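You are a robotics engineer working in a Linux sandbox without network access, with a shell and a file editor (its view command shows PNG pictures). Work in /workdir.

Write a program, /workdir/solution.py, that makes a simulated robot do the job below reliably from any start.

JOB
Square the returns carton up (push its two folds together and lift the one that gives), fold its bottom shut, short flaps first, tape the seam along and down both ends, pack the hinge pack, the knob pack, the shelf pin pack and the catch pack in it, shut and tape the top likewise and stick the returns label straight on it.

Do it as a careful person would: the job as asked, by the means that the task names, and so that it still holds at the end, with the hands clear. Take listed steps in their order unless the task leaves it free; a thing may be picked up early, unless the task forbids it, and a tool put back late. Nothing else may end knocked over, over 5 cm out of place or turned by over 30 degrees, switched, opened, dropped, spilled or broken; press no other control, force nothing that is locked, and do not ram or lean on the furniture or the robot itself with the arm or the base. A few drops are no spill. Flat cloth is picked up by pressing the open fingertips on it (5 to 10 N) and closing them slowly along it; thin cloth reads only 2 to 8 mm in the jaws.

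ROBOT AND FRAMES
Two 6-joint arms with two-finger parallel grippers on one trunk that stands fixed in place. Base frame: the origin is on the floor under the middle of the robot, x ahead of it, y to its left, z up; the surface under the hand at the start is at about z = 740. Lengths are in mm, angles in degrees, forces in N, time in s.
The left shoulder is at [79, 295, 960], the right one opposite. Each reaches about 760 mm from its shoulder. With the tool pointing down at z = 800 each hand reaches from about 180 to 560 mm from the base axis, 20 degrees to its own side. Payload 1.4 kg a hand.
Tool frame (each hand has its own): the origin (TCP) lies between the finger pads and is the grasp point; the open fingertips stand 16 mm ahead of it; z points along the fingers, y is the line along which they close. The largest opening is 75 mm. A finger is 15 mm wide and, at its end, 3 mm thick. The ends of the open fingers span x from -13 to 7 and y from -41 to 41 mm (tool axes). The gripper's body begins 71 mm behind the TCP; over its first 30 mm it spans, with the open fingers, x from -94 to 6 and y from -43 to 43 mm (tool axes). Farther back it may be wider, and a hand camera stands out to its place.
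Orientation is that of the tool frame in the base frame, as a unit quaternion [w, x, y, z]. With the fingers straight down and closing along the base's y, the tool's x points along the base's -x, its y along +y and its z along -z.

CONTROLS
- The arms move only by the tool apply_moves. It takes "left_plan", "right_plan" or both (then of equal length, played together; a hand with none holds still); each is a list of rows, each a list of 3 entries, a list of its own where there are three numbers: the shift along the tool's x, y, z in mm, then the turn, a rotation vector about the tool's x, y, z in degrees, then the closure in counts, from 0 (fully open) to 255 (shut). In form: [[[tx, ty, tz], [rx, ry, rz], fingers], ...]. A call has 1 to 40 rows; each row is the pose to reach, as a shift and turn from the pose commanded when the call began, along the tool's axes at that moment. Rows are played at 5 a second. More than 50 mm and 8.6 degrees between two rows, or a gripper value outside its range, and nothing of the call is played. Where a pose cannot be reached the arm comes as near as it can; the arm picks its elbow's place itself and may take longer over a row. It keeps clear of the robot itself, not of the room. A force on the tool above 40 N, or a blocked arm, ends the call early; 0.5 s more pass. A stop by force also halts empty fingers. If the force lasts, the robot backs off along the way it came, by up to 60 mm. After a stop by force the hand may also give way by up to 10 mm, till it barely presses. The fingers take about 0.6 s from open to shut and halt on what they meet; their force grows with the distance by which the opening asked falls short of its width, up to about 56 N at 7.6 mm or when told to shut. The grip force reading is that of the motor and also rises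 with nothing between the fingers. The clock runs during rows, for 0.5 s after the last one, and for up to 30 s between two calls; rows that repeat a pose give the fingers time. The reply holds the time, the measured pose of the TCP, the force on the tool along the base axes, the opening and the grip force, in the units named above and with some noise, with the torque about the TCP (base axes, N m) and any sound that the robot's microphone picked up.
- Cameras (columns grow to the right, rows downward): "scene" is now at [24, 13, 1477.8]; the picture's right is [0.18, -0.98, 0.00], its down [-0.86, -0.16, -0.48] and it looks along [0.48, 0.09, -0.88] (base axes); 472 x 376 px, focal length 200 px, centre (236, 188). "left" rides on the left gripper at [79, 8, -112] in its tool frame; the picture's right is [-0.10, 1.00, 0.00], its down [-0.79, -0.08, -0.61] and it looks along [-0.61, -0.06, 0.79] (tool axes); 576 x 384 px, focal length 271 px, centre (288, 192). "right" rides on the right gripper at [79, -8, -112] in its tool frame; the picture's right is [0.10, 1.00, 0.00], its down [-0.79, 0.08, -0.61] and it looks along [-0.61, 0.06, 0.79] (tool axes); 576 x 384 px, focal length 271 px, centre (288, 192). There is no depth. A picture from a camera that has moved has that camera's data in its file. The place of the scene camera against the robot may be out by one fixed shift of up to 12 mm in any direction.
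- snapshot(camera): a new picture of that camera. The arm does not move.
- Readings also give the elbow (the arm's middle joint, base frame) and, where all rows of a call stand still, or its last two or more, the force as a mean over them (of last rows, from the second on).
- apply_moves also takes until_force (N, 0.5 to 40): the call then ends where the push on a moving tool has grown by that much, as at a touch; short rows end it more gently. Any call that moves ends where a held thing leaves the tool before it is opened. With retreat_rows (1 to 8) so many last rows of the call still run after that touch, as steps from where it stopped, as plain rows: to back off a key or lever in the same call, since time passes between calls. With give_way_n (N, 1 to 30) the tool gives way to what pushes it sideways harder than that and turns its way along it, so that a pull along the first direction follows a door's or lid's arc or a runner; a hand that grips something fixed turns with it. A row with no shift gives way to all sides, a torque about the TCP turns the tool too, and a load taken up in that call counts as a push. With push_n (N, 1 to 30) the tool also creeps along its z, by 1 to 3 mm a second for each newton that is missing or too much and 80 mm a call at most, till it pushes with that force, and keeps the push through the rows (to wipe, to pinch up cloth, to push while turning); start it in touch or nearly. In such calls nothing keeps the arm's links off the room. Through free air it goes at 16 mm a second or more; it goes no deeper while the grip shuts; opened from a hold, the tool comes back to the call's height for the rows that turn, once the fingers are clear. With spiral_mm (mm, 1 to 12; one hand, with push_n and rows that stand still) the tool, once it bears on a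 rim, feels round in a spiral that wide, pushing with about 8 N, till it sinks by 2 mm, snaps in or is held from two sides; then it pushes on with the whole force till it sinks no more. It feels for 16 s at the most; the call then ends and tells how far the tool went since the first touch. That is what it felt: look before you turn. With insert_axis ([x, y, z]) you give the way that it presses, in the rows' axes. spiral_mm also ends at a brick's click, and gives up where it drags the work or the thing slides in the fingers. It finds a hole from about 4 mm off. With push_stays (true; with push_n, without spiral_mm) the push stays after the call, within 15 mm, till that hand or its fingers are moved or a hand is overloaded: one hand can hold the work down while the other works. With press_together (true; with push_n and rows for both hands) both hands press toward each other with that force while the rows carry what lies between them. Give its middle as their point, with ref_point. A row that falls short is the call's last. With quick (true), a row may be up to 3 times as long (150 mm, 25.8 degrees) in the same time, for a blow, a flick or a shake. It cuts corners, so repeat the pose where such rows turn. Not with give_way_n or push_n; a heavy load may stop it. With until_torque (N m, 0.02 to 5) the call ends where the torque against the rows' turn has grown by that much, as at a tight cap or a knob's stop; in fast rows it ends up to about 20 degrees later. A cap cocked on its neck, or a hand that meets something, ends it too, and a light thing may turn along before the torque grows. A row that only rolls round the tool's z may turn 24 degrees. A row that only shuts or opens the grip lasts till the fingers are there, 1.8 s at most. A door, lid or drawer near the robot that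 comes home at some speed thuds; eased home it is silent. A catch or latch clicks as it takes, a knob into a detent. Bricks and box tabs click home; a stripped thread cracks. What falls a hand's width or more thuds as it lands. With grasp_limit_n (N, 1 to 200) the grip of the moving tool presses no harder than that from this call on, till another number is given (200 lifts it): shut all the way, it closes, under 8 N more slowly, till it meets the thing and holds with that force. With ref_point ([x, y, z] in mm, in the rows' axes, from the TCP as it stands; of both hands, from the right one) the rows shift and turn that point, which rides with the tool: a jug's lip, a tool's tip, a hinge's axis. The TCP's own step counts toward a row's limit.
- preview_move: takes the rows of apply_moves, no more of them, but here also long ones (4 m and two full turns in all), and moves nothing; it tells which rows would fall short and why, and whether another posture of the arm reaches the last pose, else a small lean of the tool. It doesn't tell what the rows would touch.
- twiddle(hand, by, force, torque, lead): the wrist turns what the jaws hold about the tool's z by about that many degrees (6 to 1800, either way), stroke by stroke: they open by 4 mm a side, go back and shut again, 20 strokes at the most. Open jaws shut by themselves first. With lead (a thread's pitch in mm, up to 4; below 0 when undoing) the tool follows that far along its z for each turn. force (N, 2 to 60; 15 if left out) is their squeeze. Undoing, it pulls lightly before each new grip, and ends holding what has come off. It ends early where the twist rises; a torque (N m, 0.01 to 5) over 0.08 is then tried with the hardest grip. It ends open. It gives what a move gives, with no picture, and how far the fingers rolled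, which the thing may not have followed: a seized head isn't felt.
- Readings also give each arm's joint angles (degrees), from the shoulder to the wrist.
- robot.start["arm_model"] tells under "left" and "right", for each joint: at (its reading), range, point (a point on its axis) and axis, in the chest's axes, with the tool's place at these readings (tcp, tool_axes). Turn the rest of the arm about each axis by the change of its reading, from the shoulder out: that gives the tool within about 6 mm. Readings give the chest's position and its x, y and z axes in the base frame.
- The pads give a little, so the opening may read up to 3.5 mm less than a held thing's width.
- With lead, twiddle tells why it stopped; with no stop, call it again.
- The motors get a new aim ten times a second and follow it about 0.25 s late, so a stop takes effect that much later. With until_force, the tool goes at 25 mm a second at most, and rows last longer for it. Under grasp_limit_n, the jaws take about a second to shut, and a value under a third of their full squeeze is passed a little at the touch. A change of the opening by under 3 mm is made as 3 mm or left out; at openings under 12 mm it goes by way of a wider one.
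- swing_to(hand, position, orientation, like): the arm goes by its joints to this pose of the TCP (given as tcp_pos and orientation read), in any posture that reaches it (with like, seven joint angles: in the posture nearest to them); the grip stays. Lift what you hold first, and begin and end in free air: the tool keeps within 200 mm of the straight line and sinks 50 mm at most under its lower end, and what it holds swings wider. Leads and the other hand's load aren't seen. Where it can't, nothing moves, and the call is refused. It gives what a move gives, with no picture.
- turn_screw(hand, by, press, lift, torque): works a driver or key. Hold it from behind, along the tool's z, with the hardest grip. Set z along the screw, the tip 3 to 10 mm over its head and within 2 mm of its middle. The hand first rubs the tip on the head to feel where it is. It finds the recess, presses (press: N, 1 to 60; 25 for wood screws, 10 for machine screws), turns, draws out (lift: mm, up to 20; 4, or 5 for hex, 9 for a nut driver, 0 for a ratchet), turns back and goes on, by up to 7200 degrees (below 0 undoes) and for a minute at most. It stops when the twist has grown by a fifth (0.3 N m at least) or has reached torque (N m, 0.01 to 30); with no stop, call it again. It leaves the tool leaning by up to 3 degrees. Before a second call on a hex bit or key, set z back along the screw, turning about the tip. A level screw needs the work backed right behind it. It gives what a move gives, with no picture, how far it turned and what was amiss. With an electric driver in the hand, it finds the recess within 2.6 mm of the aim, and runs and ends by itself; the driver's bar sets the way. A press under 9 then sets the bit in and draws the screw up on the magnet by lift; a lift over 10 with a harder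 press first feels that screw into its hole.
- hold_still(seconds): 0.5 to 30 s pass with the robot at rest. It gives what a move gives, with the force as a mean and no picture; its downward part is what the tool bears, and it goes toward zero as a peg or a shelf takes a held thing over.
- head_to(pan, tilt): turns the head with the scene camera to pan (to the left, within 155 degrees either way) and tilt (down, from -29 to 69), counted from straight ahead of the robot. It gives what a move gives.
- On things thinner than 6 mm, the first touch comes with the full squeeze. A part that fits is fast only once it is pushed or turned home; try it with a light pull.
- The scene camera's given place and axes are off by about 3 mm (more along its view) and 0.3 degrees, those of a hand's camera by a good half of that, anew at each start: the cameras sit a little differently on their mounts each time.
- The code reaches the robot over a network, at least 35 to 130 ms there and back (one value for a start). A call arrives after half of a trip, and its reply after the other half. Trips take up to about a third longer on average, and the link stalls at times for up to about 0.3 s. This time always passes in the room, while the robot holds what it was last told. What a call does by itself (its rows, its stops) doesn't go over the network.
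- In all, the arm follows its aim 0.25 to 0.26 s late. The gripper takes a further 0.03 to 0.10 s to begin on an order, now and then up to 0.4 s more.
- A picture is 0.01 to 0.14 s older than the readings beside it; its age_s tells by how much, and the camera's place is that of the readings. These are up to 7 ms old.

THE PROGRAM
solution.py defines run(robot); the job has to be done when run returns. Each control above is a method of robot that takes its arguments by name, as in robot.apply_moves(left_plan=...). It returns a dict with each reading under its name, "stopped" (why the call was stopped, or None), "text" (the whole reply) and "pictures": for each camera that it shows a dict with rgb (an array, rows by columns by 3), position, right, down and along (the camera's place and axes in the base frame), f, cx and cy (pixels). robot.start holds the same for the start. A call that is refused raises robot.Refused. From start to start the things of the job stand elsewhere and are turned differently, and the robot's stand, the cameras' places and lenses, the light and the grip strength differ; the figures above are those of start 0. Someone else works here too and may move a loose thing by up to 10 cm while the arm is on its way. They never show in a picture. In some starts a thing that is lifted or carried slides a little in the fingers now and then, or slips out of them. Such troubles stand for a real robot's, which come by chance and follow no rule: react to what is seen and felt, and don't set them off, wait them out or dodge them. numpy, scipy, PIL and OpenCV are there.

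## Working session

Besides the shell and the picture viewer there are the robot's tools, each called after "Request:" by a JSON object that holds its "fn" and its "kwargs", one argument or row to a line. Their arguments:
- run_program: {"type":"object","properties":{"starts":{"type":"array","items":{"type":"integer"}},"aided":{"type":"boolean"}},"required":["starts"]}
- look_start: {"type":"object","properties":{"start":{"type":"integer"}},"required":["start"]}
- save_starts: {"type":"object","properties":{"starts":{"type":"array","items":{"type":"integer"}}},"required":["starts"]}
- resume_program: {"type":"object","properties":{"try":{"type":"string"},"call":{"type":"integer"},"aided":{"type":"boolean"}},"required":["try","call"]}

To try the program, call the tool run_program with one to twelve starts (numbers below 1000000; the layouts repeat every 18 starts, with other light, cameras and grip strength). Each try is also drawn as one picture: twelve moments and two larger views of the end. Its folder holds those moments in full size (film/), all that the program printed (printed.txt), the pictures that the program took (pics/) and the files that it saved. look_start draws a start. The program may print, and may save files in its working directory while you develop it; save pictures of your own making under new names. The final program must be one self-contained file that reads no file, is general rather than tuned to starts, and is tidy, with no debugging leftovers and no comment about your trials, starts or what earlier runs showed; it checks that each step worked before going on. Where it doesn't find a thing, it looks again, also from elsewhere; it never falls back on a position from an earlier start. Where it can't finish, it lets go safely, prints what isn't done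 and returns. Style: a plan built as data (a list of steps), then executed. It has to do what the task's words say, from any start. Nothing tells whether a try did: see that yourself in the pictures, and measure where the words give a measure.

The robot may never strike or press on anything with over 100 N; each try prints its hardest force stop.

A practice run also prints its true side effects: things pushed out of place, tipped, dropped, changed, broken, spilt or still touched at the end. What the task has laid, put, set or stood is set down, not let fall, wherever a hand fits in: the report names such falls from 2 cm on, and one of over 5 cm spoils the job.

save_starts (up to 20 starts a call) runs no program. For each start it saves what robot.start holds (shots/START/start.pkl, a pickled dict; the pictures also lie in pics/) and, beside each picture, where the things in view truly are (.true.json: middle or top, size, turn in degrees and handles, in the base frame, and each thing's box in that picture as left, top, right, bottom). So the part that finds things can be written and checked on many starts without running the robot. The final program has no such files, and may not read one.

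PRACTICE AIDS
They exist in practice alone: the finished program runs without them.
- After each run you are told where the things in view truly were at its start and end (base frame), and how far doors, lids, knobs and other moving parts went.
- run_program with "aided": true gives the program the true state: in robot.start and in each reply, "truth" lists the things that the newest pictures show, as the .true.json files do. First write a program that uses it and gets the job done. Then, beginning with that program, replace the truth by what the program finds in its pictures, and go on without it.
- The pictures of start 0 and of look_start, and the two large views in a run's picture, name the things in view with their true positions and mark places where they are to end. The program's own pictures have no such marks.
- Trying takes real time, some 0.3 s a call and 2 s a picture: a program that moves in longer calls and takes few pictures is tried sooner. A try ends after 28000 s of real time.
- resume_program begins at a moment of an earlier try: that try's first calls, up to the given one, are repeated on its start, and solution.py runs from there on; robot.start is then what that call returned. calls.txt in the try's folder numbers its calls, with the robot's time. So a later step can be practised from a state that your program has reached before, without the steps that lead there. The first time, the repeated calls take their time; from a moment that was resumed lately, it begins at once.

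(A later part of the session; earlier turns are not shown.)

```bash
cd /workdir; cat src/g_fit.py; sed -n 1,260p src/h_steps.py
```

```text
from f_see import *


# ---------------------------------------------------------------- fitting shapes to pictures

@functools.cache
def prism(half, sides):
    """A block's faces (normals, distances), and points on its edges with the edges' directions and faces."""
    turns = np.arange(sides) * 360 / sides
    normals = np.vstack([rot(Z, turns) @ X, Z, -Z])
    corners = rot(Z, turns + 180 / sides) @ X / cosd(180 / sides) * half
    up = Z * half[2]
    edges = [(corners[k] - up, corners[k] + up, k, (k + 1) % sides) for k in range(sides)]
    edges += [(corners[k - 1] + end * up, corners[k] + end * up, k, face)
              for k in range(sides) for end, face in ((1, sides), (-1, sides + 1))]
    marks = [(a + (b - a) * (k + 0.5) / count, unit(b - a), faces) for a, b, *faces in edges
             for count in [round(norm(b - a) / 9)] for k in range(count)]
    reach = (np.vstack([corners + up, corners - up]) @ normals.T).max(axis=0)
    return normals, reach, *map(np.array, zip(*marks))


def hidden(points, eye, block):
    """Whether the block lies between the eye and each point."""
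    normals, reach = prism(tuple(block.half), block.sides)[:2]
    back = block.pose.inv()
    start, end = normals @ (back @ eye) - reach + 0.4, (back @ points) @ normals.T - reach + 0.4
    cut = start / (start - end + 1e-9)
    return np.where(start > end, cut, 0).max(axis=1) < np.where(start > end, 1, np.minimum(cut, 1)).min(axis=1)


def outline(blocks, picture, screens=()):
    """Points on the blocks' edges that the picture can show, the edges' directions, and each point's block."""
    found = []
    for k, block in enumerate(blocks):
        normals, reach, points, ways, faces = prism(tuple(block.half), block.sides)
        facing = (normals @ (block.pose.inv() @ picture.pose.p) > reach)[faces]
        sharp = (normals[faces[:, 0]] * normals[faces[:, 1]]).sum(axis=1) < 0.5
        keep = (facing.sum(axis=1) == 1) | facing.all(axis=1) & sharp
        found.append((block.pose @ points[keep], ways[keep] @ block.pose.R.T, np.full(keep.sum(), k)))
    points, ways, owners = map(np.concatenate, zip(*found))
    keep = (points - picture.pose.p) @ picture.pose.R[:, 2] > 30
    for block in [*blocks, *screens]:
        keep[keep] = ~hidden(points[keep], picture.pose.p, block)
    points, ways = points[keep], ways[keep]
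    along = picture.project(points + ways) - picture.project(points)
    return points, unit(along[:, ::-1] * (1, -1) + 1e-9), owners[keep]


def search(blocks, pictures, shifts, screens=()):
    """How well the pictures show the blocks' edges after each of the shifts."""
    total, count = np.zeros(len(shifts)), np.full(len(shifts), 1e-9)
    for picture in pictures:
        points, across, _ = outline(blocks, picture, screens)
        if len(points):
            every = slice(None, None, 1 + len(points) // 300)
            pixels = picture.project(points[every] + shifts[:, None])
            shown = picture.shows(pixels)
            total += (picture.edge_strength(pixels, across[every], picture.wide_edges) * shown).sum(axis=1)
            count += shown.sum(axis=1) + 0.15 * (~shown).sum(axis=1)
    return total / count


def refine(shape, x, spread, pictures, screens=(), widths=(5, 3, 1.5)):
    """Adjusts the numbers x, known to within spread, till the edges of the blocks shape(x) lie on the pictures'.

    Returns them, the share of the edges that is seen where it should be, and how well each number is fixed."""
    guess, spread = np.array(x, float), np.array(spread, float)
    x, offsets = guess, np.linspace(-3, 3, 37)
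    for width in widths:
        blocks = shape(x)
        moves = [[b.pose @ a.pose.inv() for a, b in zip(blocks, shape(x + 0.1 * step))] for step in np.eye(len(x))]
        moves = Pose([[move.p for move in row] for row in moves], [[move.R for move in row] for row in moves])
        slopes, strengths, sizes = [np.zeros((0, len(x)))], [np.zeros((0, len(offsets)))], [[]]
        for picture in pictures:
            points, across, owners = outline(blocks, picture, screens)
            pixels = picture.project(points)
            size = np.hypot(0.6, width * picture.f / norm(points - picture.pose.p))
            line_of_sight = pixels[:, None] + across[:, None] * (size[:, None] * offsets)[..., None]
            shown = picture.shows(line_of_sight[:, 12:25:6]).all(axis=1)
            strength = picture.edge_strength(line_of_sight, across[:, None], picture.edges) * picture.shows(line_of_sight)
            slope = ((picture.project(moves[:, owners] @ points) - pixels) * across).sum(axis=-1).T / 0.1
            slopes.append((slope / size[:, None])[shown])
            strengths.append((strength ** 2 * size[:, None])[shown])
        slopes, strengths = np.vstack(slopes), np.vstack(strengths)
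        change = np.zeros(len(x))
        for _ in range(12):
            votes = strengths * np.exp(-0.5 * (offsets - (slopes @ change)[:, None]) ** 2)
            votes /= votes.sum(axis=1, keepdims=True) + 1
            firmness = 0.3 * slopes.T * votes.sum(axis=1) @ slopes + np.diag(spread ** -2.0)
            change = np.linalg.solve(firmness, 0.3 * slopes.T @ votes @ offsets + (guess - x) / spread ** 2)
        x = x + change
    return x, votes.sum() / (len(votes) + 5), np.sqrt(np.diag(np.linalg.inv(firmness)))
from e_plan import *


# ---------------------------------------------------------------- the steps of the job

def leaning(toward, deg, side):
    """The tool points down, its tip leaning toward a direction; the fingers close along side."""
    return axes(-Z * cosd(deg) + unit(toward) * sind(deg), side)


def attitudes():
    """Tool orientations all over the lower hemisphere and a little beyond."""
    ways = [(lean, swing, roll) for lean in range(0, 101, 10)
            for swing in np.linspace(0, 360, max(1, round(30 * sind(lean))), endpoint=False)
            for roll in range(0, 360, 15)]
    lean, swing, roll = np.array(ways).T
    return rot(Z, swing) @ rot(Y, -lean) @ rot(Z, roll - swing) @ DOWN


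ATTITUDES = attitudes()
RAMP, RAMP_POINT = unit((1, 0, 1)), vec(-31, 0, -6)
TIP_CORNERS = np.array([(x, y, 16.0) for x in (-8, 7) for y in (-3, 3)])


def touching(spot, normal, R):
    """Tool poses that put the shut fingertips on a spot of a face."""
    depth = -(((TIP_CORNERS - TIP) @ np.swapaxes(R, -1, -2)) @ normal).min(axis=-1)
    return placed(TIP, spot + depth[..., None] * normal, R)


def slant(R, normal):
    """The angle between the fingers and the way into a face."""
    return np.degrees(np.arccos(np.clip(-R[..., 2] @ normal, -1, 1)))


FINGER_EDGES = np.vstack([line((a, y * 3, 16), (b, y * 14, -20), 13) for a, b in ((-8, -45), (7, 9)) for y in (1, -1)])


def press(flap, angle, reach=58.0):
    """Poses, their costs and the force with which shut fingers push on a flap's face, or hook over its edge."""
    points = (FINGER_EDGES - TIP) @ np.swapaxes(flap.R.T @ ATTITUDES, -1, -2)
    over = points[..., 0] < Carton.FLAP - reach
    depth = -np.where(over, points[..., 2], 0).min(axis=1)
    good = (depth < 28) & (slant(ATTITUDES, flap.R[:, 2]) < 115)
    R, depth = ATTITUDES[good], depth[good]
    poses = placed(TIP, flap @ (vec(reach, 0, 2) + depth[:, None] * Z), R)
    force = -flap.R[:, 2] * np.interp(angle, (0, 40), (100, 320)) / reach
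    return poses, slant(R, flap.R[:, 2]) ** 2 / 400, force


def wedge(flap, angle):
    """The same for the slanted backs of the fingers bearing down on its edge, which pins the carton to the table."""
    inward = flap.R[:, 0] * sind(angle) - flap.R[:, 2] * cosd(angle)
    ramp, best = ATTITUDES @ RAMP, min(22, 72 - angle)
    slope = atan2d(ramp[:, 2], ramp @ inward)
    good = (np.abs(slope - best) < 10) & (ramp @ inward > 0.6)
    R, ramp, slope = ATTITUDES[good], ramp[good], slope[good, None]
    normal = Z * cosd(slope) - inward * sind(slope)
    edge = flap @ (X * Carton.FLAP) + Z * Carton.FLAP * (1 - cosd(min(angle, 0)))
    lift = 9 * np.abs((R[..., 1] * normal).sum(-1, keepdims=True)) + 1
    cost = (slope[:, 0] - best) ** 2 / 20 + 20 * (ramp @ flap.R[:, 1]) ** 2 + 20 * R[:, 2, 1] ** 2
    return placed(RAMP_POINT, edge + normal * lift, R), cost, inward * 1.6 - Z * 3.5


def rest_angle(folded):
    """Where a flap springs back to."""
    return 0.65 * (folded - 15)


# Where each pack goes (along and across the seam), the end it is held by, the tool's lean on it, and its tilt.
SLOTS = {"hinge pack": (56, 40, -1, 12, 24), "knob pack": (-34, 43, 1, -7, 24),
         "shelf pin pack": (57, -23, -1, 13, 0), "catch pack": (-28, -23, 1, -4, -2)}


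class Job(Bench):
    CARRY_GRIP = Pose((-68, -18.5, -2), rot(Y, -25) @ DOWN)
    WORK_GRIP = Pose((-52, -18.5, -2), rot(Y, -5) @ rot(Z, 180) @ DOWN)

    @property
    def carton(self):
        return self.things["carton"]

    # ------------------------------------------------------------ the tape gun

    def take_gun(self, grip):
        hand, gun = self.right, self.things["gun"]
        pose = gun.pose @ grip
        self.travel(hand, pose + Z * 70, 60)
        self.go(hand, pose + Z * 35, pose, step=12, rest=3)
        self.go(hand, Way(gap=0), rest=3)
        self.grip, self.gun = grip, self.things.pop("gun")
        hand.held = gun.balls(grip.inv())
        hand.weight, hand.weight_at = Gun.WEIGHT, grip.inv() @ Gun.BALANCE
        self.go(hand, pose + Z * 20, pose + Z * 70, step=10, rest=1)

    def lay_gun(self, place):
        hand, pose = self.right, place @ self.grip
        self.travel(hand, pose + Z * 60)
        self.go(hand, pose + Z * 10, step=15, rest=1)
        hand.held, hand.weight = np.zeros((0, 4)), 0.0
        self.go(hand, pose + Z * 5, pose, step=3, rest=2)
        self.go(hand, Way(gap=50), rest=3)
        self.go(hand, pose + Z * 70, step=20)
        self.gun.pose, self.things["gun"] = place, self.gun

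    # ------------------------------------------------------------ squaring

    def square(self, shift=12):
        left, right, flat = self.left, self.right, self.carton.pose
        u = flat.R[:, 0]
        near, far = flat.p - u * 190 + Z * (743.5 - flat.p[2]), flat.p + u * 190 + Z * (743.5 - flat.p[2])
        back, edge = vec(-1, -3, 16), vec(-1, 7.5, 16)

        def stop(off, up=0, force=0):
            return Way(placed(back, near - u * off + Z * (up - 3), leaning(u, 35, -u)), 0, u * force, back)

        def lift(angle, off=0, up=0, force=0, down=0):
            spot = far + u * (off + 160 * (cosd(angle) - 1)) + Z * (up + 160 * sind(angle))
            way = -u * cosd(0.42 * angle) - Z * sind(0.42 * angle)
            R = leaning(-u, np.interp(angle, (20, 88), (35, 15)), -u)
            return Way(placed(edge, spot, R), 9, way * force - Z * down, edge)

        self.travel(left, stop(12, 60).pose, 0, rest=0)
        self.travel(right, lift(2, 10, 60).pose, 9, rest=0)
        self.move({left: [stop(12, 25)], right: [lift(2, 10, 25)]}, rest=2)
        self.move({left: [stop(12), stop(-4), stop(0, 0, 9)],
                   right: [lift(2, 10, -4), lift(2, -4, -4), lift(2, 0, -4, 9)]}, step=4, rest=2)
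        for angle, force in ((8, 14), (8, 22), (14, 18), (25, 13), (40, 9), (55, 6), (70, 5), (86, 4)):
            self.move({left: [stop(0, 0, 0.9 * force)], right: [lift(angle, 0, 0, force)]}, step=6, rest=1)
            self.watch(angle)
        self.move({left: [stop(-shift, 0, 3)] * 3,
                   right: [lift(86, shift, 0, 4), lift(95, shift, -1, 3, 1), lift(105, shift, -2, 2, 4)]}, step=10, rest=1)
        self.go(left, stop(25 - shift, 5), stop(60 - shift, 160), stop(120 - shift, 200))
        self.watch(105)
        self.go(right, *[lift(angle, shift, -2, 0, 5) for angle in np.linspace(105, 136, 6)], step=8, rest=10)
        self.watch(136)
        self.go(right, *[lift(angle, shift, -1) for angle in np.linspace(136, 100, 7)], lift(90, shift, 4),
                lift(80, shift, 8), lift(70, shift, 15), lift(70, shift + 15, 60), step=10, rest=1)
        self.carton.flat = False
        self.carton.pose, self.carton.lean = Pose(near + u * (shift + 112) + Z * 79, flat.R @ rot(X, 90)), 0

    # ------------------------------------------------------------ turning the carton

    def stand_up(self, goal, drag=0.0):
        """Takes the lying carton by the flap on top of its near end and stands it at the goal, that end up.

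        Dragging it along its seam as it lands takes out what it leans."""
        carton, key = self.carton, (1, Carton.LONG, 1)
        hinge = carton.pose.inv() @ carton.flap(*key).p
        start, end, yaw = carton.pose @ hinge, goal @ hinge, carton.pose.yaw
        early = end + goal.R[:, 0] * drag
        first, along, slew, side = grid((0, 10, 20, 30), range(-60, 61, 30), range(-70, 71, 10), (1, -1))
        path = [(start + Z * 8, 2, yaw, -first), (start + Z * 50, 17, yaw, -0.7 * first),
                (vec(*start[:2], TABLE + 250), 45, yaw, -0.4 * first - 3), (early + Z * 62, 72, goal.yaw, -6),
                (early + Z * 34, 85, goal.yaw, -6), (early + Z * 2, 90, goal.yaw, 15), (end + Z * 2, 90, goal.yaw, 15),
                (end, 90, goal.yaw, 0)]
        grips = placed(TIP, (Carton.FLAP - 24) * X + along[:, None] * Y, rot(Z, slew) @ axes(-X, side[:, None] * Z))
        stages = []
        for point, angle, turn, bend in path:
            twin = carton.at(placed(hinge, point, rot(Z, turn) @ rot(X, 90 - angle)))
            stages.append(Stage(twin.flap(*key, bend) @ grips, 0, self.blocks("carton") + twin.blocks(key)))
        before = carton.pose.R[:, 2] * 40
        level_with = stages[0].poses + Z * (start[2] - stages[0].poses.p[:, 2:])
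        stages.insert(0, Stage(level_with, first ** 2 / 60 + along ** 2 / 300 + slew ** 2 / 600, self.blocks(), 54,
                               shifts=[before]))
        stages.append(Stage(stages[-1].poses + Z * 60, 0, self.blocks("carton") + twin.blocks(), 40))
        hand, poses = self.plan_grip(stages, "stand the carton up")
        self.travel(hand, poses[0] + before, 54)
        self.go(hand, poses[0], step=12, rest=2)
        self.go(hand, Way(gap=24), Way(poses[1], 0), step=6, rest=4)
        self.watch("pinched")
        hand.weight = 1.9
        self.go(hand, *poses[2:6], step=14, turn=5, rest=3)
        self.watch("up")
        hand.weight = 0.0
        for pose in poses[6:9]:
            self.go(hand, pose, step=6, turn=4, rest=2)
            self.watch("down")
        self.go(hand, Way(gap=40), rest=4)
        self.go(hand, poses[9], step=15, rest=1)
        carton.pose = goal

    def carry(self, goal, air=24.0, squeeze=12.0):
        """Takes the carton between the fingertips on its end walls to the goal, up to a quarter turn on.

        The left hand's two spread fingertips turn it; the right hand's shut ones are the pivot."""
        left, right, carton = self.left, self.right, self.carton
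        start, axis, gap = carton.pose, vec(0, 0, -8), 50
        corners = start.inv() @ np.vstack([block.balls(1000)[:, :3] for block in carton.blocks()])
        frames = []
        for part, lifted in ((0, 0), (0, 1), (0.25, 1), (0.5, 1), (0.75, 1), (1, 1), (1, 0)):
            frame = start.toward(goal, part, axis)
            frames.append(frame + Z * (TABLE + air - (frame @ corners)[:, 2].min()) * lifted)
        scenes = [self.blocks("carton") + carton.at(frame).blocks() for frame in frames]

        def stages(sign, R, cost, gap, rigid):
            for k, (frame, blocks) in enumerate(zip(frames, scenes)):
                out, turned = sign * frame.R[:, 0], (frame.R if rigid else rot(Z, frame.yaw)) @ R
                yield Stage(touching(frame @ (axis + X * sign * 114), out, turned), cost, blocks, gap,
                            shifts=[out * 25] * (k in (0, len(frames) - 1)))

        lean = np.arange(-45, 46, 5)
        drives = [choose(left, list(stages(-1, rot(X, roll) @ axes(X, Y) @ rot(Y, lean), lean ** 2 / 100, gap, True)))
                  for roll in range(0, 360, 15)]
        drive, cost = min(drives, key=lambda option: option[1])
        if cost >= 1e3:
            raise Failure("the left hand has no room to turn the carton over")
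        R = rot(Z, -start.yaw) @ ATTITUDES
        R = R[slant(R, X) < 55]
        pivot = self.plan(right, list(stages(1, R, slant(R, X) ** 2 / 100, 0, False)), "turn the carton over", smooth=6)
        paths = {hand: [Way(pose, gap, -sign * squeeze * frame.R[:, 0], TIP) for pose, frame in zip(poses, frames)]
                 for hand, poses, gap, sign in ((left, drive, gap, -1), (right, pivot, 0, 1))}

        def loose(index, *offs):
            return {hand: [Way(path[index].pose - unit(path[index].push) * off, at=TIP) for off in offs]
                    for hand, path in paths.items()}

        for hand, ways in loose(0, 25).items():
            self.travel(hand, ways[0].pose, paths[hand][0].gap, rest=0)
        self.move(loose(0, 10), rest=2)
        self.move({hand: loose(0, 0)[hand] + path[:1] for hand, path in paths.items()}, step=6, rest=2)
        self.watch("squeezed")
        for k in range(1, len(frames)):
            self.move({hand: path[k:k + 1] for hand, path in paths.items()}, step=10, turn=5, rest=1)
            self.watch(f"turn{k}")
        self.move(loose(-1, 0, 25), step=8)
        carton.pose = goal

    # ------------------------------------------------------------ packing

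    def pick(self, hand, name, pose):
        thing = self.things[name]
        self.travel(hand, pose + Z * 55, min(75, thing.size[1] + 24))
        self.go(hand, pose + Z * 25, pose, step=10, rest=2)
        self.watch("at")
        self.go(hand, Way(gap=0), rest=2, grasp_limit_n=22)
        hand.held = self.things.pop(name).balls(pose.inv() @ thing.pose)
        self.go(hand, pose + Z * 20, pose + Z * 55, step=12, rest=1)
        self.watch("lifted")
        return thing

    def put(self, hand, name, thing, place, path):
        """Sets the held thing down along the path of tool poses, and goes back along it."""
        self.travel(hand, path[0])
        self.watch("above")
        self.go(hand, *path[1:], step=8, rest=2)
        self.watch("down")
        self.go(hand, Way(gap=thing.size[1] + 8), rest=3, grasp_limit_n=200)
        hand.held, thing.pose, self.things[name] = np.zeros((0, 4)), place, thing
        self.go(hand, *path[-2::-1], step=12, rest=1)
        self.watch("back")

    def pack_grips(self, name, pose):
        """The right hand's two poses on a pack that lies so, which suit its place in the carton."""
        length, _, height = self.things[name].size
        end, lean = SLOTS[name][2:4]
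        return pose @ Pose(R=rot(Z, (0, 180))) @ Pose((end * (length / 2 - 14), 0, height / 2 - 3),
                                                      rot(Z, 180) @ DOWN @ rot(Y, lean))

    def bring(self, name):
```

```bash
cd /workdir; sed -n 260,520p src/h_steps.py
```

```text
    def bring(self, name):
        """The left hand sets the pack down where the right hand can take it."""
        thing, blocks = self.things[name], self.blocks(name)
        gap = min(75, thing.size[1] + 24)
        x, y, yaw = grid(range(300, 461, 20), range(-80, 81, 20), range(-90, 90, 15))
        places = level(x, y, thing.pose.p[2], yaw)
        grips = self.pack_grips(name, places[:, None])
        q, room = self.right.arm.inverse(grips)
        cost = strain(room - 8, clearance(self.right.arm.outline(q, self.right.tool(gap, True)), blocks) - 8).min(axis=1)
        cost += strain(90, clearance(carried(places, thing.balls(Pose())), blocks[1:]) - 20) + (x - 380) ** 2 / 3000
        best = np.argsort(cost)[:40]
        index, turn, end, along, lean = grid(best, (0, 180), (0, 180), (-12, 0, 12), range(-30, 46, 15))
        index = index.astype(int)
        grips = Pose(along[:, None] * X + Z * (thing.size[2] / 2 - 6), rot(Z, end) @ DOWN @ rot(Y, -lean))
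        places = places[index] @ Pose(R=rot(Z, turn))
        stages = [Stage(thing.pose @ grips, cost[index] + lean ** 2 / 400 + along ** 2 / 100, blocks, gap, shifts=[Z * 55]),
                  Stage(places @ grips, 0, blocks, gap, shifts=[Z * 55])]
        hand, (start, end) = self.plan_grip(stages, f"fetch the {name}", [self.left])
        place = end @ start.inv() @ thing.pose
        self.put(hand, name, self.pick(hand, name, start), place, [end + Z * 55, end + Z * 15, end])

    def stow(self, name):
        hand, thing, carton = self.right, self.things[name], self.carton
        x, y, _, _, tilt = SLOTS[name]
        _, width, height = thing.size
        stage = Stage(self.pack_grips(name, thing.pose), 0, self.blocks(name), min(75, width + 24), shifts=[Z * 55])
        start, = self.plan(hand, [stage], f"take the {name}")
        low = height / 2 * cosd(tilt) + width / 2 * abs(sind(tilt))
        end = self.pack_grips(name, carton.pose @ Pose((x, y, low - 47), rot(X, tilt)))[0]
        upright = Pose(carton.pose @ (-8, 0, 175), carton.pose.R @ rot(Z, 180) @ DOWN @ rot(Y, 8))
        slope = Z - carton.pose.R[:, 1] * 0.7 * sind(tilt)
        path = [upright, upright.toward(end + slope * 100, 0.55), end + slope * 60, end + Z * 20, end]
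        place = carton.pose @ Pose((x, y + 0.25 * tilt, height / 2 - 47))
        self.put(hand, name, self.pick(hand, name, start), place, path)

    # ------------------------------------------------------------ folding flaps

    def flap_path(self, hand, kind, side, angles, back, contact, beside=None):
        """Waypoints for the shut fingers as they fold a flap of the upper end through the angles."""
        carton, stages, forces = self.carton, [], []
        beyond = Block(carton.pose @ Pose((-hand.arm.side * (205, 250)[kind], 0, 300)), (400, 900, 400))
        for k, angle in enumerate(angles):
            twin = carton.at(carton.pose)
            twin.fold(kind, max(angle, carton.angles[1, kind, side]))
            poses, cost, force = contact(twin.flap(1, kind, side, angle), angle)
            others = beside and self.other(hand).outline(beside[k].pose, 0)
            stages.append(Stage(poses, cost, self.blocks("carton") + twin.blocks() + [beyond] * (not beside), 0, others,
                                shifts=[Z * 35] * (angle == back)))
            forces.append(force * (k > 1))
        return [Way(pose, 0, force, TIP) for pose, force in zip(self.plan(hand, stages, "fold the flaps"), forces)]

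    def stroke(self, kind, angles, back, contact):
        """Both hands push a pair of flaps through the angles, come back to one of them, and lift off."""
        side = (-1, 1)[kind]
        first = self.flap_path(self.left, kind, side, angles, back, contact)
        paths = {self.left: first, self.right: self.flap_path(self.right, kind, -side, angles, back, contact, first)}
        for hand, path in paths.items():
            self.travel(hand, path[0].pose, 0, rest=0)
        for k in range(1, len(angles)):
            self.move({hand: path[k:k + 1] for hand, path in paths.items()}, step=10, rest=1)
            self.watch(angles[k])
        k = angles.index(back)
        self.move({hand: [Way(way.pose, at=TIP) for way in path[:k - 1:-1]] + [path[k].pose + Z * 35]
                   for hand, path in paths.items()}, step=10)
        self.watch("off")

    def fold_short(self, over=142):
        self.stroke(Carton.SHORT, (-20, 0, 22, 44, 66), 22, wedge)
        self.carton.fold(Carton.SHORT, 33)
        self.stroke(Carton.SHORT, (12, 33, 55, 80, 100, 118, over), 80, press)
        self.carton.fold(Carton.SHORT, 84)

    def straddle(self, hand, kind, spots, twin, others=None):
        """The pose in which the open fingertips hold a pair of flaps down, best at the first of the spots."""
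        carton = self.carton
        index, lean, slew, flip = grid(range(len(spots)), range(-70, 71, 5), (-10, -5, 0, 5, 10), (1, -1))
        R = rot(Z, slew + 90 * kind - 90) @ rot(Y, lean) @ axes(-Z, flip[:, None] * Y)
        top = np.column_stack([np.array(spots)[index.astype(int)], np.full(len(index), (51, 55)[kind])])
        poses = carton.pose @ touching(top, Z, R)
        blocks = self.blocks("carton") + twin.blocks(*[(1, k, side) for k in {0, kind} for side in (1, -1)])
        stage = Stage(poses, index + slew ** 2 / 20 + lean ** 2 / 400, blocks, 75, others, shifts=[Z * (35, 70)[kind]])
        return self.plan(hand, [stage], "hold the flaps down")[0]

    def plan_swing(self, side, angles, hands=None, others=None):
        """A hand and its poses that pinch a long flap and turn it through the angles and back to its rest."""
        carton, key = self.carton, (1, Carton.LONG, side)
        out, along, slew, face = grid((48, 58), (-84, -60, -30, 0, 30, 60, 84), range(-110, 111, 10), (1, -1))
        grips = placed(TIP, out[:, None] * X + along[:, None] * Y, rot(Z, slew) @ axes(-X, face[:, None] * Z))
        blocks = self.blocks("carton") + carton.blocks(key)
        stages = []
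        for k, angle in enumerate([*angles, rest_angle(angles[-1])]):
            poses, loose = carton.flap(*key, angle) @ grips, k in (0, len(angles))
            open_end = np.minimum((Carton.FLAP - out) / np.maximum(cosd(slew), 0.01),
                                  (108 - along * np.sign(slew)) / np.maximum(np.abs(sind(slew)), 0.01))
            stages.append(Stage(poses, (open_end - 24) ** 2 / 200, blocks, (4, 36)[loose], others if k < 3 else None,
                                shifts=[-50 * poses.R[..., 2]] * loose))
        return self.plan_grip(stages, "fold a long flap", hands)

    def fold_long(self):
        carton, holder, angles = self.carton, self.right, (0, 22, 45, 60, 74)
        twin = carton.at(carton.pose)
        twin.angles[1, Carton.LONG, 1] = 45
        hold = self.straddle(holder, Carton.SHORT, [(0, y) for y in (-10, 0, -20, 10, -30, 20)], twin)
        self.travel(holder, hold + Z * 35, 75)
        self.go(holder, hold - Z * 10, step=10, rest=2)
        self.watch("held")
        for side in (1, -1):
            hand, poses = self.plan_swing(side, angles, *([self.left], holder.outline()) * (side == 1))
            self.travel(hand, poses[0] @ Pose(-50 * Z), 40)
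            self.go(hand, poses[0], step=12, rest=2)
            self.go(hand, Way(gap=0), rest=4)
            self.watch("pinched")
            self.go(hand, *poses[1:3], step=8, turn=5, rest=2)
            self.watch(45)
            if side == 1:
                self.go(holder, hold + Z * 35, step=15)
                self.travel(holder, self.standby(holder))
            self.go(hand, *poses[3:5], step=8, turn=5, rest=2)
            self.watch(74)
            self.go(hand, poses[3], poses[5], step=10, rest=1)
            self.go(hand, Way(gap=36), rest=3)
            self.go(hand, poses[5] @ Pose(-50 * Z), step=15)
            carton.angles[1, Carton.LONG, side] = rest_angle(angles[-1])
            self.watch("off")

    def crease_long(self):
        self.stroke(Carton.LONG, (8, 32, 52, 72, 91), 52, press)
        self.carton.fold(Carton.LONG, 50)

    # ------------------------------------------------------------ taping

    def gun_at(self, s, z, tilt, swing=0, bank=0):
        """The tool's pose that has the roller at s along the seam and at height z, the handle tilted ahead."""
        R = rot(Z, swing) @ rot(X, bank) @ rot(Y, -np.asarray(tilt)) @ np.column_stack([-Z, X, -Y])
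        return self.carton.pose @ placed(Gun.ROLLER, (s, 0, z), R) @ self.grip

    def roll(self, *stations, **options):
        """Runs the roller through stations (s, z, tilt, push along the seam, push up)."""
        at = self.grip.inv() @ Gun.ROLLER
        ways = [Way(self.gun_at(s, z, tilt), 0, self.carton.pose.R @ vec(along, 0, up), at)
                for s, z, tilt, along, up in stations]
        self.go(self.right, *ways, **{"step": 9, "turn": 4, "rest": 1, **options})

    def swept(self, *stations):
        return np.vstack([self.right.outline(self.gun_at(*station[:3])) for station in stations])

    def pin(self, hand, spots, others):
        """The pose in which the shut fingers bear down on one of the spots on the shut carton."""
        R = ATTITUDES[slant(ATTITUDES, Z) < 42]
        index, spot = grid(range(len(R)), range(len(spots))).astype(int)
        top = np.column_stack([spots, np.full(len(spots), 55)])
        stage = Stage(self.carton.pose @ touching(top[spot], Z, R[index]), slant(R[index], Z) ** 2 / 600,
                      self.blocks(), 0, others, shifts=[Z * 25])
        return self.plan(hand, [stage], "hold the carton", keep=600)[0]

    def tape(self):
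        left, right, carton = self.left, self.right, self.carton
        twin = carton.at(carton.pose)
        twin.fold(Carton.LONG, 90)
        hold = self.straddle(left, Carton.LONG, [(x, 0) for x in (-70, -60, -80, -50)], twin, self.swept((30, 67, 3)))
        self.travel(left, hold + Z * 70, 75)
        self.go(left, hold + Z * 40, Way(hold + Z * 15, push=-8 * Z, at=TIP), Way(hold, push=-18 * Z, at=TIP),
                step=8, rest=2)
        carton.fold(Carton.LONG, 90)
        self.watch("held")
        self.travel(right, self.gun_at(165, -14, 3))
        self.adjust()
        self.roll((140, -14, 3, 0, 0), (126, -14, 3, -7, 0), rest=2)
        self.roll((126, 50, 3, -7, 0), (122, 65, 3, -6, 0), (110, 66, 3, -2, -1), (98, 66, 3, 0, -8), (40, 66, 3, 0, -9))
        self.watch("top")
        self.go(left, Way(hold), hold + Z * 50, step=12)
        self.travel(left, self.aside(), 0)
        self.roll((-10, 64, 30, 0, -9), (-50, 63, 60, 0, -8), (-80, 63, 84, 0, -8))
        self.watch("tilted")
        last = [(-106, 63, 85, 1, -8), (-121, 60, 85, 4, -4), (-126, 46, 85, 7, -1), (-126, -20, 85, 7, 0)]
        pin = self.pin(left, grid((-40, -5, 30), (-40, 0)).T, self.swept((-80, 67, 84), *last))
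        self.travel(left, pin + Z * 25, 0)
        self.go(left, pin, Way(pin, push=-16 * Z, at=TIP), step=8, rest=1)
        self.watch("pinned")
        self.roll(*last, rest=2)
        self.watch("down")
        self.roll((-130, -14, 85, 0, 0))
        self.go(left, Way(pin), pin + Z * 25, step=12)
        self.travel(left, self.aside(), 0)
        self.roll((-140, -14, 55, 0, 0), (-175, 10, 40, 0, 0), (-175, 100, 30, 0, 0), step=15, turn=6)
        self.watch("cut")

    # ------------------------------------------------------------ the label

    def label_holds(self, grip):
        """The left hand's poses as it lays the label on the near half of the top, far end first, and backs off."""
        place = self.carton.pose @ Pose((0, -41, 55), rot(Z, -90))
        stations = ((40, 25, 0, 30), (40, 25, 0, 0), (25, 27, 0, 0), (12, 30, 0, 0), (4, 30, 0, 0), (4, 30, 26, 4),
                    (4, 30, 60, 45))
        return [place @ Pose((0, 57 - 100 * cosd(chord) - back, 100 * sind(chord) + up), rot(X, -tilt)) @ grip
                for chord, tilt, back, up in stations]

    def take_label(self):
        hand, label = self.left, self.things["feeder"].pose @ Pose((0, -26, 38))
        tilt, slew, face = grid((15, 20, 25, 30), range(-60, 61, 10), (1, -1))
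        grips, back = placed(TIP, (0, 0, 0), rot(Z, slew) @ axes(Y, face[:, None] * Z)), -label.R[:, 1]
        start = label @ Pose((0, -43, 0), rot(X, -tilt)) @ grips
        stages = [Stage(start, tilt / 10 + slew ** 2 / 200, self.blocks("feeder"), 30, shifts=[back * 40, Z * 80])]
        stages += [Stage(poses, 0, self.blocks("carton")) for poses in self.label_holds(grips)]
        _, (start, *holds) = self.plan_grip(stages, "take the label", [hand])
        self.travel(hand, start + back * 40, 30)
        self.go(hand, start, step=8, rest=2)
        self.go(hand, Way(gap=0), rest=4)
        self.go(hand, start + Z * 10 + back * 5, start + Z * 35 + back * 20, start + Z * 80 + back * 30, step=7, rest=1)
        hand.held = carried(start.inv() @ label, Block(Pose((0, 0, -25)), (76, 114, 50)).balls(30))
        return holds

    def stick_label(self, holds):
        left, right, carton = self.left, self.right, self.carton
        self.travel(left, holds[0], without=["carton"])
        self.watch("above")
        self.go(left, *holds[1:5], step=5, rest=2)
        left.held = np.zeros((0, 4))
        pin = self.pin(right, [(12, -41)], left.outline())
        self.travel(right, pin + Z * 25, 0)
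        self.go(right, pin, Way(pin, push=-14 * Z, at=TIP), step=8, rest=1)
        self.go(left, Way(gap=12), rest=3)
        self.go(left, holds[5], step=4, rest=2)
        self.go(left, holds[6], step=10)
        self.watch("freed")
        self.travel(left, self.standby(left))
        self.go(right, Way(pin), pin + Z * 14, step=10)
        for along in (26, -12, -50):
            spot = pin + carton.pose.R[:, 0] * along
            self.go(right, spot + Z * 14, spot, Way(spot, push=-12 * Z, at=TIP), step=8, rest=2)
            self.go(right, Way(spot), spot + Z * 14, step=10)
        self.go(right, spot + Z * 40)

    def aside(self):
        return self.left.arm.forward(vec(0, -30, 75, 60, 90, 0))

    def adjust(self):
        pass

    def viewpoint(self, hand, target, toward, distances=(220, 260, 300), sight=(-0.26, 0, 0.97)):
        """A pose from which the hand's camera sees the target, looking about in the given direction."""
        ray = ATTITUDES @ unit(sight)
        off = np.degrees(np.arccos(np.clip(ray @ unit(toward), -1, 1)))
        index, distance = grid(np.flatnonzero(off < 35), distances)
        index = index.astype(int)
        poses = placed((79, -8 * hand.arm.side, -113), target - ray[index] * distance[:, None], ATTITUDES[index])
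        stage = Stage(poses, off[index] ** 2 / 40 + (distance - distances[0]) / 20, self.blocks(), hand.aim.gap,
                      self.other(hand).outline(), shifts=[-20 * ray[index]])
        return self.plan(hand, [stage], "look")[0]

    def standby(self, hand):
        return hand.arm.forward(vec(-5, 0, 95, 60, 90, 0))

    def watch(self, tag):
        pass
```

```bash
cd /workdir; cat dev/dg.py dev/sv.py dev/calall.py /tmp/pre.py; cat dr lg solution.py
```

```text
# debugging layer over the tidy sources
import sys,pickle,os,time,glob,builtins
sys.path.insert(0,'/workdir/src')
import importlib
for _m in sorted(glob.glob('/workdir/src/?_*.py')): _last=importlib.import_module(os.path.basename(_m)[:-3]); globals().update({k:v for k,v in vars(_last).items() if not k.startswith('__')})
import e_plan
DRY=os.environ.get('DRY')
def log(*a,**k):
    with open('log.txt','a') as f: builtins.print(*a,file=f)
if not DRY: print=log
np.set_printoptions(precision=1,suppress=True,linewidth=220)
OFF={5:{'left':[0.91,0.16,-0.5,-2.56,0.75,-1.13],'right':[-0.06,0.21,-0.22,-1.66,1.66,-1.18]}}
I=lambda v:' '.join('%.0f'%x for x in v)
class Spy:
    def __init__(s,robot):
        s.r=robot; s.start=robot.start; s.Refused=robot.Refused; s.n=0; s.truth={}; s.fresh={}; s.note(robot.start)
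    def note(s,r):
        if r.get('truth') is not None: s.fresh={t['name']:t for t in r['truth']}; s.truth.update(s.fresh)
    def __getattr__(s,name):
        def f(**kw):
            r=getattr(s.r,name)(**kw)
            if name!='preview_move': s.n+=1
            if name=='snapshot' and 'heard' in r.get('text',''): print('    (between calls)',[l for l in r['text'].split('\n') if 'heard' in l])
            s.note(r); return r
        return f
class D(globals().get('Job',Bench)):
    verbose=False; abort=True; mem={}
    def __init__(s,robot,off=None):
        super().__init__(Spy(robot)); s.t0=time.time()
        if off:
            for h in s.hands: h.offset=np.array(OFF[off][h.name],float); h.aim.pose=h.pose()
    def keep(s):
        if DRY: return
        s.mem[s.robot.n]=pickle.dumps(([h.__dict__ for h in s.hands],s.robot.truth,{k:v for k,v in s.__dict__.items() if k not in('robot','hands','left','right','reading','t0','mem','verbose')})); pickle.dump(s.mem,open('states.pk','wb'))
    def mark(s,n): s.keep(); print(f'== {n} at call {s.robot.n}, clock {s.reading["clock"]:.0f}, real {time.time()-s.t0:.0f}')
    def resume(s,run,call):
        s.mem=pickle.load(open(glob.glob(f'/workdir/runs/{run:03d}_*/states.pk')[0],'rb')); s.mem={k:v for k,v in s.mem.items() if k<=call}
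        d,T,rest=pickle.loads(s.mem[max(s.mem)]); s.robot.n=call; s.robot.truth={**T,**s.robot.truth} if not DRY else T; s.__dict__.update(rest)
        for h,x in zip(s.hands,d):
            h.__dict__.update(x)
            if DRY: s.robot.r.set(h)
            else: h.update(s.reading)
        return s
    def play(s,rows,options):
        for hand,ws in rows.items():
            m=min(hand.arm.inverse(w.pose)[1] for w in ws)
            if m<2: print('  !! room',hand.name,round(m,1))
        ok=super().play(rows,options)
        if s.verbose or not ok:
            for hand in rows: s.show(hand)
        known=('clock','left_','right_','chest','head pan','left joints','right joints','stopped','stops so far')
        ex=[l for l in s.reading['text'].split('\n') if l and not l.startswith(known)]
        if ex or not ok: print('    TEXT',s.robot.n,ex,(s.reading['stopped'] or '')[:300])
        s.keep()
        if not ok and s.abort and not any(k.startswith('until') for k in options): raise SystemExit('stopped')
        return ok
    def plan(s,hand,stages,what,**o):
        poses,cost=choose(hand,stages,**o)
        if cost>25 or DRY:
            r=[hand.arm.inverse(p) for p in poses]
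            c=[clearance(hand.arm.outline(q,hand.tool(st.gap,True)),st.blocks,st.others) for (q,_),st in zip(r,stages)]
            print(f'  plan {hand.name[0]} {what}: cost {cost:.0f} room {I([x[1] for x in r])} clear {I(c)}')
        if cost>=1e3: raise Failure(f"the {hand.name} hand has no room to {what}")
        return poses
    def plan_grip(s,stages,what,hands=None):
        for hand in hands or s.hands:
            i,cost=choose_all(hand,stages)
            al=[((st.poses+sh)[i],st) for st in stages for sh in st.shifts]
            r=[hand.arm.inverse(p) for p,st in al]
            c=[clearance(hand.arm.outline(q,hand.tool(st.gap,True)),st.blocks,st.others) for (q,_),(_,st) in zip(r,al)]
            print(f'  grip {hand.name[0]} {what}: cost {cost:.0f} room {I([x[1] for x in r])} clear {I(c)} z0 {I(stages[0].poses[i].R[:,2]*10)} y0 {I(stages[0].poses[i].R[:,1]*10)} q {I(r[0][0])} .. {I(r[-1][0])}')
        return super().plan_grip(stages,what,hands)
    def show(s,hand):
        p=hand.pose(); a=hand.aim.pose
        print(f"[{s.robot.n}] {hand.name[0]} p={I(p.p)} e={I(p.p-a.p)}|{I(rotvec(p.R@a.R.T))} F={I(hand.force)} g={hand.gap:.0f}/{hand.squeeze:.0f} q={I(hand.q)}")
    def snap(s,c,name=None):
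        P=dict(s.robot.snapshot(camera=c)['pictures'][c]); P['truth']=s.robot.fresh; P['cam']=c; P['q']={h.name:h.q.copy() for h in s.hands}; P['gap']={h.name:h.gap for h in s.hands}
        if name and not DRY: cv2.imwrite(name+'.png',P['rgb'][:,:,::-1]); pickle.dump(P,open(name+'.pkl','wb'))
        return P
    def state(s,tag='',name=None):
        if DRY: return
        s.snap('scene',name); T=s.robot.fresh
        ab=lambda k:''.join(w[0] for w in k.split()[2:]).replace('f','F',1 if k.split()[2]=='front' else 0)
        print('   ##',s.robot.n,tag,' '.join(f"{ab(k)}={t['now']:.0f}" for k,t in sorted(T.items()) if 'now' in t and abs(t['now'])>1.5 and k.split()[2:]not in(['back','wall'],['right','wall'])),
              *[f"{k[8:] if k.startswith('returns') else k}:{I(t.get('centre',t.get('top')))} y{t['yaw']:.0f} t{t.get('tilt')}" for k,t in T.items() if 'now' not in t and not any(w in k for w in('pack','label','leaflet','inside'))])
    def from_truth(s):
        T=s.robot.truth
        for k,t in T.items():
            if k.endswith('pack'): s.things[k]=Pack(level(*t['centre'],t['yaw']),t['size'])
        t=T['label feeder']; s.things['feeder']=Thing(level(*t['centre'],t['yaw']),[((0,0,0),(120,118,76)),((0,-26,38),(76,114,2))])
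        t=T['returns carton']; c=Carton(level(*t['centre'][:2],746,t['yaw'])@Pose((80,0,0))); c.flat=True; s.things['carton']=c
        s.things['gun']=Gun(level(398,-488,769,-16))
        s.things['leaflet']=Thing(level(745,-219,873,-85),[((0,0,0),(380,110,270))])
    def true_carton(s):
        """pose of the squared carton from the truth, in the program's convention"""
        if DRY: return s.things['carton'].pose
        s.snap('scene'); T=s.robot.fresh
        W={k.split()[2]:t for k,t in T.items() if k.endswith('wall')}
        old=s.things['carton'].pose; out=[]
        for k,t in W.items():
            c,z=vec(*t['centre']),unit(vec(*t['axis'])); e=unit(vec(*t['pivot'])-c)
            if k=='back': u=e; m=c-82*rot(z,180-t['now'])@u
            else: d=e if k=='left' else -e; u=rot(z,-t['now'])@d; m=c+(112 if k=='left' else -112)*u
            out.append((m,u,z))
        if not out: print('   (walls unseen)'); return old
        m,x,z=np.mean(out,axis=0)
        t=list(W.items())[0]; lw=180-t[1]['now'] if t[0]=='back' else t[1]['now']; s.lw=lw
        if {'left','right'}<=set(W): x=vec(*W['right']['centre'])-vec(*W['left']['centre'])
        z=z*np.sign(z@old.R[:,2]+1e-6); x=x*np.sign(x@old.R[:,0])
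        P=Pose(m,axes(z,np.cross(z,x))); k,t=list(W.items())[0]; c=vec(*t['centre']); e=unit(vec(*t['pivot'])-c)
        if k!='back': s.things['carton'].lean=atan2d(e@P.R[:,0]*np.sign(e@P.R[:,1]),abs(e@P.R[:,1]))
        return P
def away(g): g.robot.head_to(pan=150,tilt=-20)
def _watch(s,tag):
    if DRY: return
    P=s.true_carton(); T=s.robot.fresh
    print('   ##',s.robot.n,tag,'mid',I(P.p),'yaw %.0f'%P.yaw,'z',I(P.R[:,2]*100),'dz %.0f'%(P.R[2,0]*224),'lw',T.get('returns carton left wall',{}).get('now'),'F',I(s.left.force),'|',I(s.right.force),' '.join(''.join(w[0] for w in k.split()[2:4]).replace('f','F')+'=%.0f'%v['now'] for k,v in sorted(T.items()) if 'flap' in k and abs(v['now'])>4))
D.watch=_watch
def _true_gun(s):
    hand=s.right; G=hand.pose()@s.grip.inv()
    if DRY: return G
    s.snap('right'); t=s.robot.fresh['red tape gun']; c=vec(*t['centre']); d=vec(*t['handles'][0])-c
    R=Rotation.align_vectors([unit(d)],[unit(G.R@vec(-94,-18.5,0))])[0].as_matrix()@G.R
    return Pose(c,R)
def _fix_grip(s):
    G=s.true_gun(); new=G.inv()@s.right.pose(); print('   grip fix',I((s.grip@new.inv()).p),I(rotvec((s.grip@new.inv()).R))); s.grip=new
D.true_gun=_true_gun; D.fix_grip=_fix_grip
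def _adjust(s):
    s.carton.pose=s.true_carton(); s.fix_grip()
D.adjust=_adjust
def inspect(g,name,side=-1):
    c=g.carton; h=g.left if side<0 else g.right
    g.travel(h,g.viewpoint(h,c.pose@vec(114*side,0,20),c.pose.R@vec(-side,0,-.6))); g.snap(h.name,name)
def where(g,tag=''):
    if DRY: return
    G=g.true_gun(); c=g.carton.pose; h=g.right
    fk=c.inv()@((h.pose()@g.grip.inv())@Gun.ROLLER); aim=c.inv()@((h.aim.pose@g.grip.inv())@Gun.ROLLER)
    u=c.R.T@G.R[:,0]
    print('   roller',tag,'true',I(c.inv()@(G@Gun.ROLLER)),'fk',I(fk),'aim',I(aim),'tilt %.0f bank %.0f'%(atan2d(u[0],-u[2]),np.degrees(np.arcsin(u[1]))),'F',I(c.R.T@h.force),'g %.1f'%h.gap,'q',I(h.q))
import sys,pickle,time; sys.path.insert(0,'/workdir/src')
import glob,os,importlib
for _m in sorted(glob.glob('/workdir/src/[a-g]_*.py')): _last=importlib.import_module(os.path.basename(_m)[:-3]); globals().update({k:v for k,v in vars(_last).items() if not k.startswith('__')})
np.set_printoptions(precision=2,suppress=True,linewidth=200)
class Fake:
    def __init__(s):
        st=pickle.load(open('/workdir/shots/5/start.pkl','rb')); s.hands=[Hand(h,st) for h in HANDS]; s.left,s.right=s.hands
        s.lenses={c:np.zeros(6) for c in HANDS+('scene',)}; s.tints={c:np.zeros(3) for c in s.lenses}
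    def pic(s,f):
        P=pickle.load(open(f,'rb'))
        for h in s.hands: h.q=P['q'][h.name]; h.gap=P['gap'][h.name]
        p=Picture(P,P['cam'],s); p.raw=P; return p
NAMES=[h+str(k) for h in HANDS for k in range(7)]+['scene']
def survey(n,rig=None):
    rig=rig or Fake(); return rig,[rig.pic(f'/workdir/sv/{n}/{k}.pkl') for k in NAMES]
def sheet(ims,cols,f='/workdir/v/a.png',k=1):
    ims=[cv2.resize(i,None,fx=k,fy=k,interpolation=cv2.INTER_AREA if k<1 else cv2.INTER_CUBIC) for i in ims]
    H=max(i.shape[0] for i in ims);W=max(i.shape[1] for i in ims)
    ims=[cv2.copyMakeBorder(i,0,H-i.shape[0],0,W-i.shape[1],0) for i in ims]
    while len(ims)%cols: ims.append(np.zeros_like(ims[0]))
    cv2.imwrite(f,np.vstack([np.hstack(ims[i:i+cols]) for i in range(0,len(ims),cols)])[:,:,::-1])
def calibrated(n):
    rig=Fake(); arms,rig.lenses,poses=pickle.load(open(f'/workdir/sv/{n}/cal.pk','rb'))
    for h,(o,b) in zip(rig.hands,arms): h.offset,h.arm.base=o,b
    rig,P=survey(n,rig); T=pickle.load(open(f'/workdir/sv/{n}/truth.pk','rb'))
    for p,q in zip(P,poses): p.pose=q
    return rig,P,T
def tp(t): return level(*t['centre'],t['yaw'])
def rect(p,frame,xr,yr,k=2,g=20):
    """view of the plane z=0 of the frame; x right, y up"""
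    xs,ys=np.meshgrid(np.arange(xr[0],xr[1],1/k),np.arange(yr[1],yr[0],-1/k)); im=p.read(p.rgb,p.project(frame@np.stack([xs,ys,0*xs],-1)),cv2.INTER_CUBIC).copy()
    m=((np.round(xs*k)%(g*k)==0)&(np.round(ys*k)%(g*k/4)==0))|((np.round(ys*k)%(g*k)==0)&(np.round(xs*k)%(g*k/4)==0)); im[m]=(0,255,255); im[(abs(xs)<1.1)&(abs(ys)<1.1)]=(255,0,255)
    return im
def best_views(P,pts,n=3):
    s=[p.shows(p.project(pts)).mean()*p.f/norm(p.pose.p-pts.mean(0))*(p.pose.p[2]-pts.mean(0)[2])/norm(p.pose.p-pts.mean(0)) *(p.shows(p.project(pts)).mean()>.85) for p in P]
    return [P[i] for i in np.argsort(s)[::-1][:n]]
def draw(p,blocks,k=3,screens=(),crop=25,im=None,col=(0,255,255)):
    im=cv2.resize(p.rgb,None,fx=k,fy=k,interpolation=cv2.INTER_CUBIC); px=p.project(outline(blocks,p,screens)[0]); px=px[p.shows(px)]
    for c in px: cv2.circle(im,tuple(int((v+.5)*k*16-8) for v in c),14,col,-1,cv2.LINE_AA,4)
    if crop and len(px): a=np.maximum(px.min(0)-crop,0).astype(int)*k; b=(px.max(0)+crop).astype(int)*k; im=im[a[1]:b[1],a[0]:b[0]]
    return im
def gauged(n):
    rig,P,T=calibrated(n); g=pickle.load(open(f'/workdir/sv/{n}/gauge.pk','rb'))
    return rig,P,T,lambda t:(level(380+g[0],220+g[1],0,g[2])@Pose((-380,-220,0)))@tp(t)
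def sharp(blocks,P):
    s=c=0
    for p in P:
        pts,ac,_=outline(blocks,p); px=p.project(pts); sh=p.shows(px); s+=(p.edge_strength(px,ac,p.edges)*sh).sum(); c+=sh.sum()
    return s/max(c,1)
def tune(make,v,sets,steps=(2,1,.5),pose_spread=(5,5,2)):
    v=np.array(v,float)
    for st in steps:
        poses=[]
        for P,G in sets:
            x,s,_=refine(lambda x:make(v,G@level(x[0],x[1],0,x[2])),[0,0,0],pose_spread,P); poses.append(G@level(x[0],x[1],0,x[2])); print(x.round(1),round(s,2),end=' ')
        f=lambda v:np.mean([sharp(make(v,G),P) for (P,_),G in zip(sets,poses)])
        for k in range(len(v)):
            c=[v+np.eye(len(v))[k]*st*d for d in(-2,-1,0,1,2)]; v=c[int(np.argmax([f(w) for w in c]))]
        print('\n',v,f(v),flush=True)
    return v
import sys; sys.path.insert(0,'/workdir/dev')
from sv import *
exec(open("/tmp/pre.py").read())
for n in map(int,sys.argv[1:]):
    rig,P=survey(n); t=time.time(); x,r,pairs=calibrate(rig,P)
    pickle.dump(([(h.offset,h.arm.base) for h in rig.hands],rig.lenses,[p.pose for p in P]),open(f'/workdir/sv/{n}/cal.pk','wb'))
    T=pickle.load(open(f'/workdir/sv/{n}/truth.pk','rb')); E=[]
    for name,tt in T.items():
        if name.endswith('pack'):
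            z=tt['centre'][2]; y,s,sd=refine(lambda x:[Block(level(x[0],x[1],x[3],x[2]),tt['size'])],[*tt['centre'][:2],tt['yaw'],z],[15,15,10,3],P,widths=(6,4,2,1.5)); E.append(y-[*tt['centre'][:2],tt['yaw'],z])
    print(n,'slack %.2f'%x[8:-1].std(),'res %.2f'%np.median(r),'max',abs(x[1:8]).max(1).round(1),'bases',(x[3,:3]*(7,3,1.2)).round(1),(x[6,:3]*(7,3,1.2)).round(1),'gauge',np.mean(E,0).round(1),flush=True)
    pickle.dump(np.mean(E,0),open(f'/workdir/sv/{n}/gauge.pk','wb'))
import f_see
_g=f_see.grain
def grain(p):
    T=pickle.load(open(f'/workdir/sv/{n}/truth.pk','rb')); t=T['returns carton']; c=level(*t['centre'],t['yaw'])@Pose((80,0,0))
    loc=c.inv()@MAP; return _g(p)*((abs(loc[...,0])>215)|(abs(loc[...,1])>158))
f_see.grain=grain
#!/usr/bin/env python3
# dry run of solution.py: perfect tracking; prints reach warnings
import os,sys,pickle,tempfile
os.environ['DRY']='1'; sys.path[:0]=['/workdir/dev','/workdir']
from dg import *
import lay
class Dry:
    class Refused(Exception): pass
    def __init__(s,n=5):
        s.start=pickle.load(open(f'/workdir/shots/{n}/start.pkl','rb')); s.start['truth']=list(lay.load(n).values()); s.r=dict(s.start); s.r['text']=''; s.r['stopped']=None; s.r['truth']=None
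        s.cmd={h:Arm(h).forward(np.delete(np.array(s.r[h+'_joint angles']),2)) for h in HANDS}
    def set(s,h): s.r[h.name+'_joint angles']=list(np.insert(h.q,2,0)); s.r[h.name+'_finger_gap']=h.gap; s.cmd[h.name]=h.sent
    def apply_moves(s,**kw):
        for h in HANDS:
            if h+'_plan' in kw:
                p,r,c=kw[h+'_plan'][-1]; s.cmd[h]=s.cmd[h]@Pose(p,from_rotvec(r)); n=len(kw[h+'_plan'])
                s.r[h+'_joint angles']=list(np.insert(Arm(h).inverse(s.cmd[h])[0],2,0)); s.r[h+'_finger_gap']=round(75*(1-c/255),1)
        s.r['clock']+=n/5+.6
        return dict(s.r)
    def hold_still(s,**kw): return dict(s.r)
    head_to=snapshot=hold_still
if __name__=='__main__':
    import solution
    os.chdir(tempfile.mkdtemp()); solution.run(Dry(int(sys.argv[1]) if len(sys.argv)>1 else 5))
#!/bin/bash
d=$(ls -d /workdir/runs/* | tail -${1:-1} | head -1); echo $d; cat $d/log.txt | cut -c1-${2:-190}
import sys; sys.path.insert(0,'/workdir/dev')
from dg import *
VIEWS={'left':[(57, 29, 93, 76, 126, 49), (-7, -35, 135, 50, 63, 75), (-7, -32, 146, 46, 55, 90), (38, 39, 102, -21, 42, 96), (40, 49, 55, 70, 40, -2), (50, 46, 63, 70, 110, -85), (52, 7, 135, -21, 99, -103)],
'right':[(38, 35, 75, 48, 44, 33), (-50, 6, 148, 22, 20, 102), (-84, -2, 137, 21, 45, 107), (15, 27, 97, 77, 137, 39), (78, -35, 145, 74, 150, -40), (42, 15, 116, 23, 75, -105), (-8, 4, 111, 63, 80, -23)]}
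def run(robot):
    g=D(robot); L,R=g.hands
    g.things['x']=Thing(Pose(),[((450,0,780),(600,1800,76)),((630,-150,873),(200,700,280)),((400,450,1100),(1200,100,900))])
    aside=lambda h:h.arm.forward(vec(0,-30,75,60,90,0))
    g.robot.head_to(pan=-10,tilt=62)
    g.travel(R,aside(R),75)
    for h in (L,R):
        for k,q in enumerate(VIEWS[h.name]):
            g.travel(h,h.arm.forward(vec(*q)),75,rest=2); g.snap(h.name,h.name+str(k))
        g.travel(h,aside(h))
    g.snap('scene','scene'); g.mark('done')
    if not DRY: pickle.dump(g.robot.truth,open('truth.pk','wb'))
    away(g)
```

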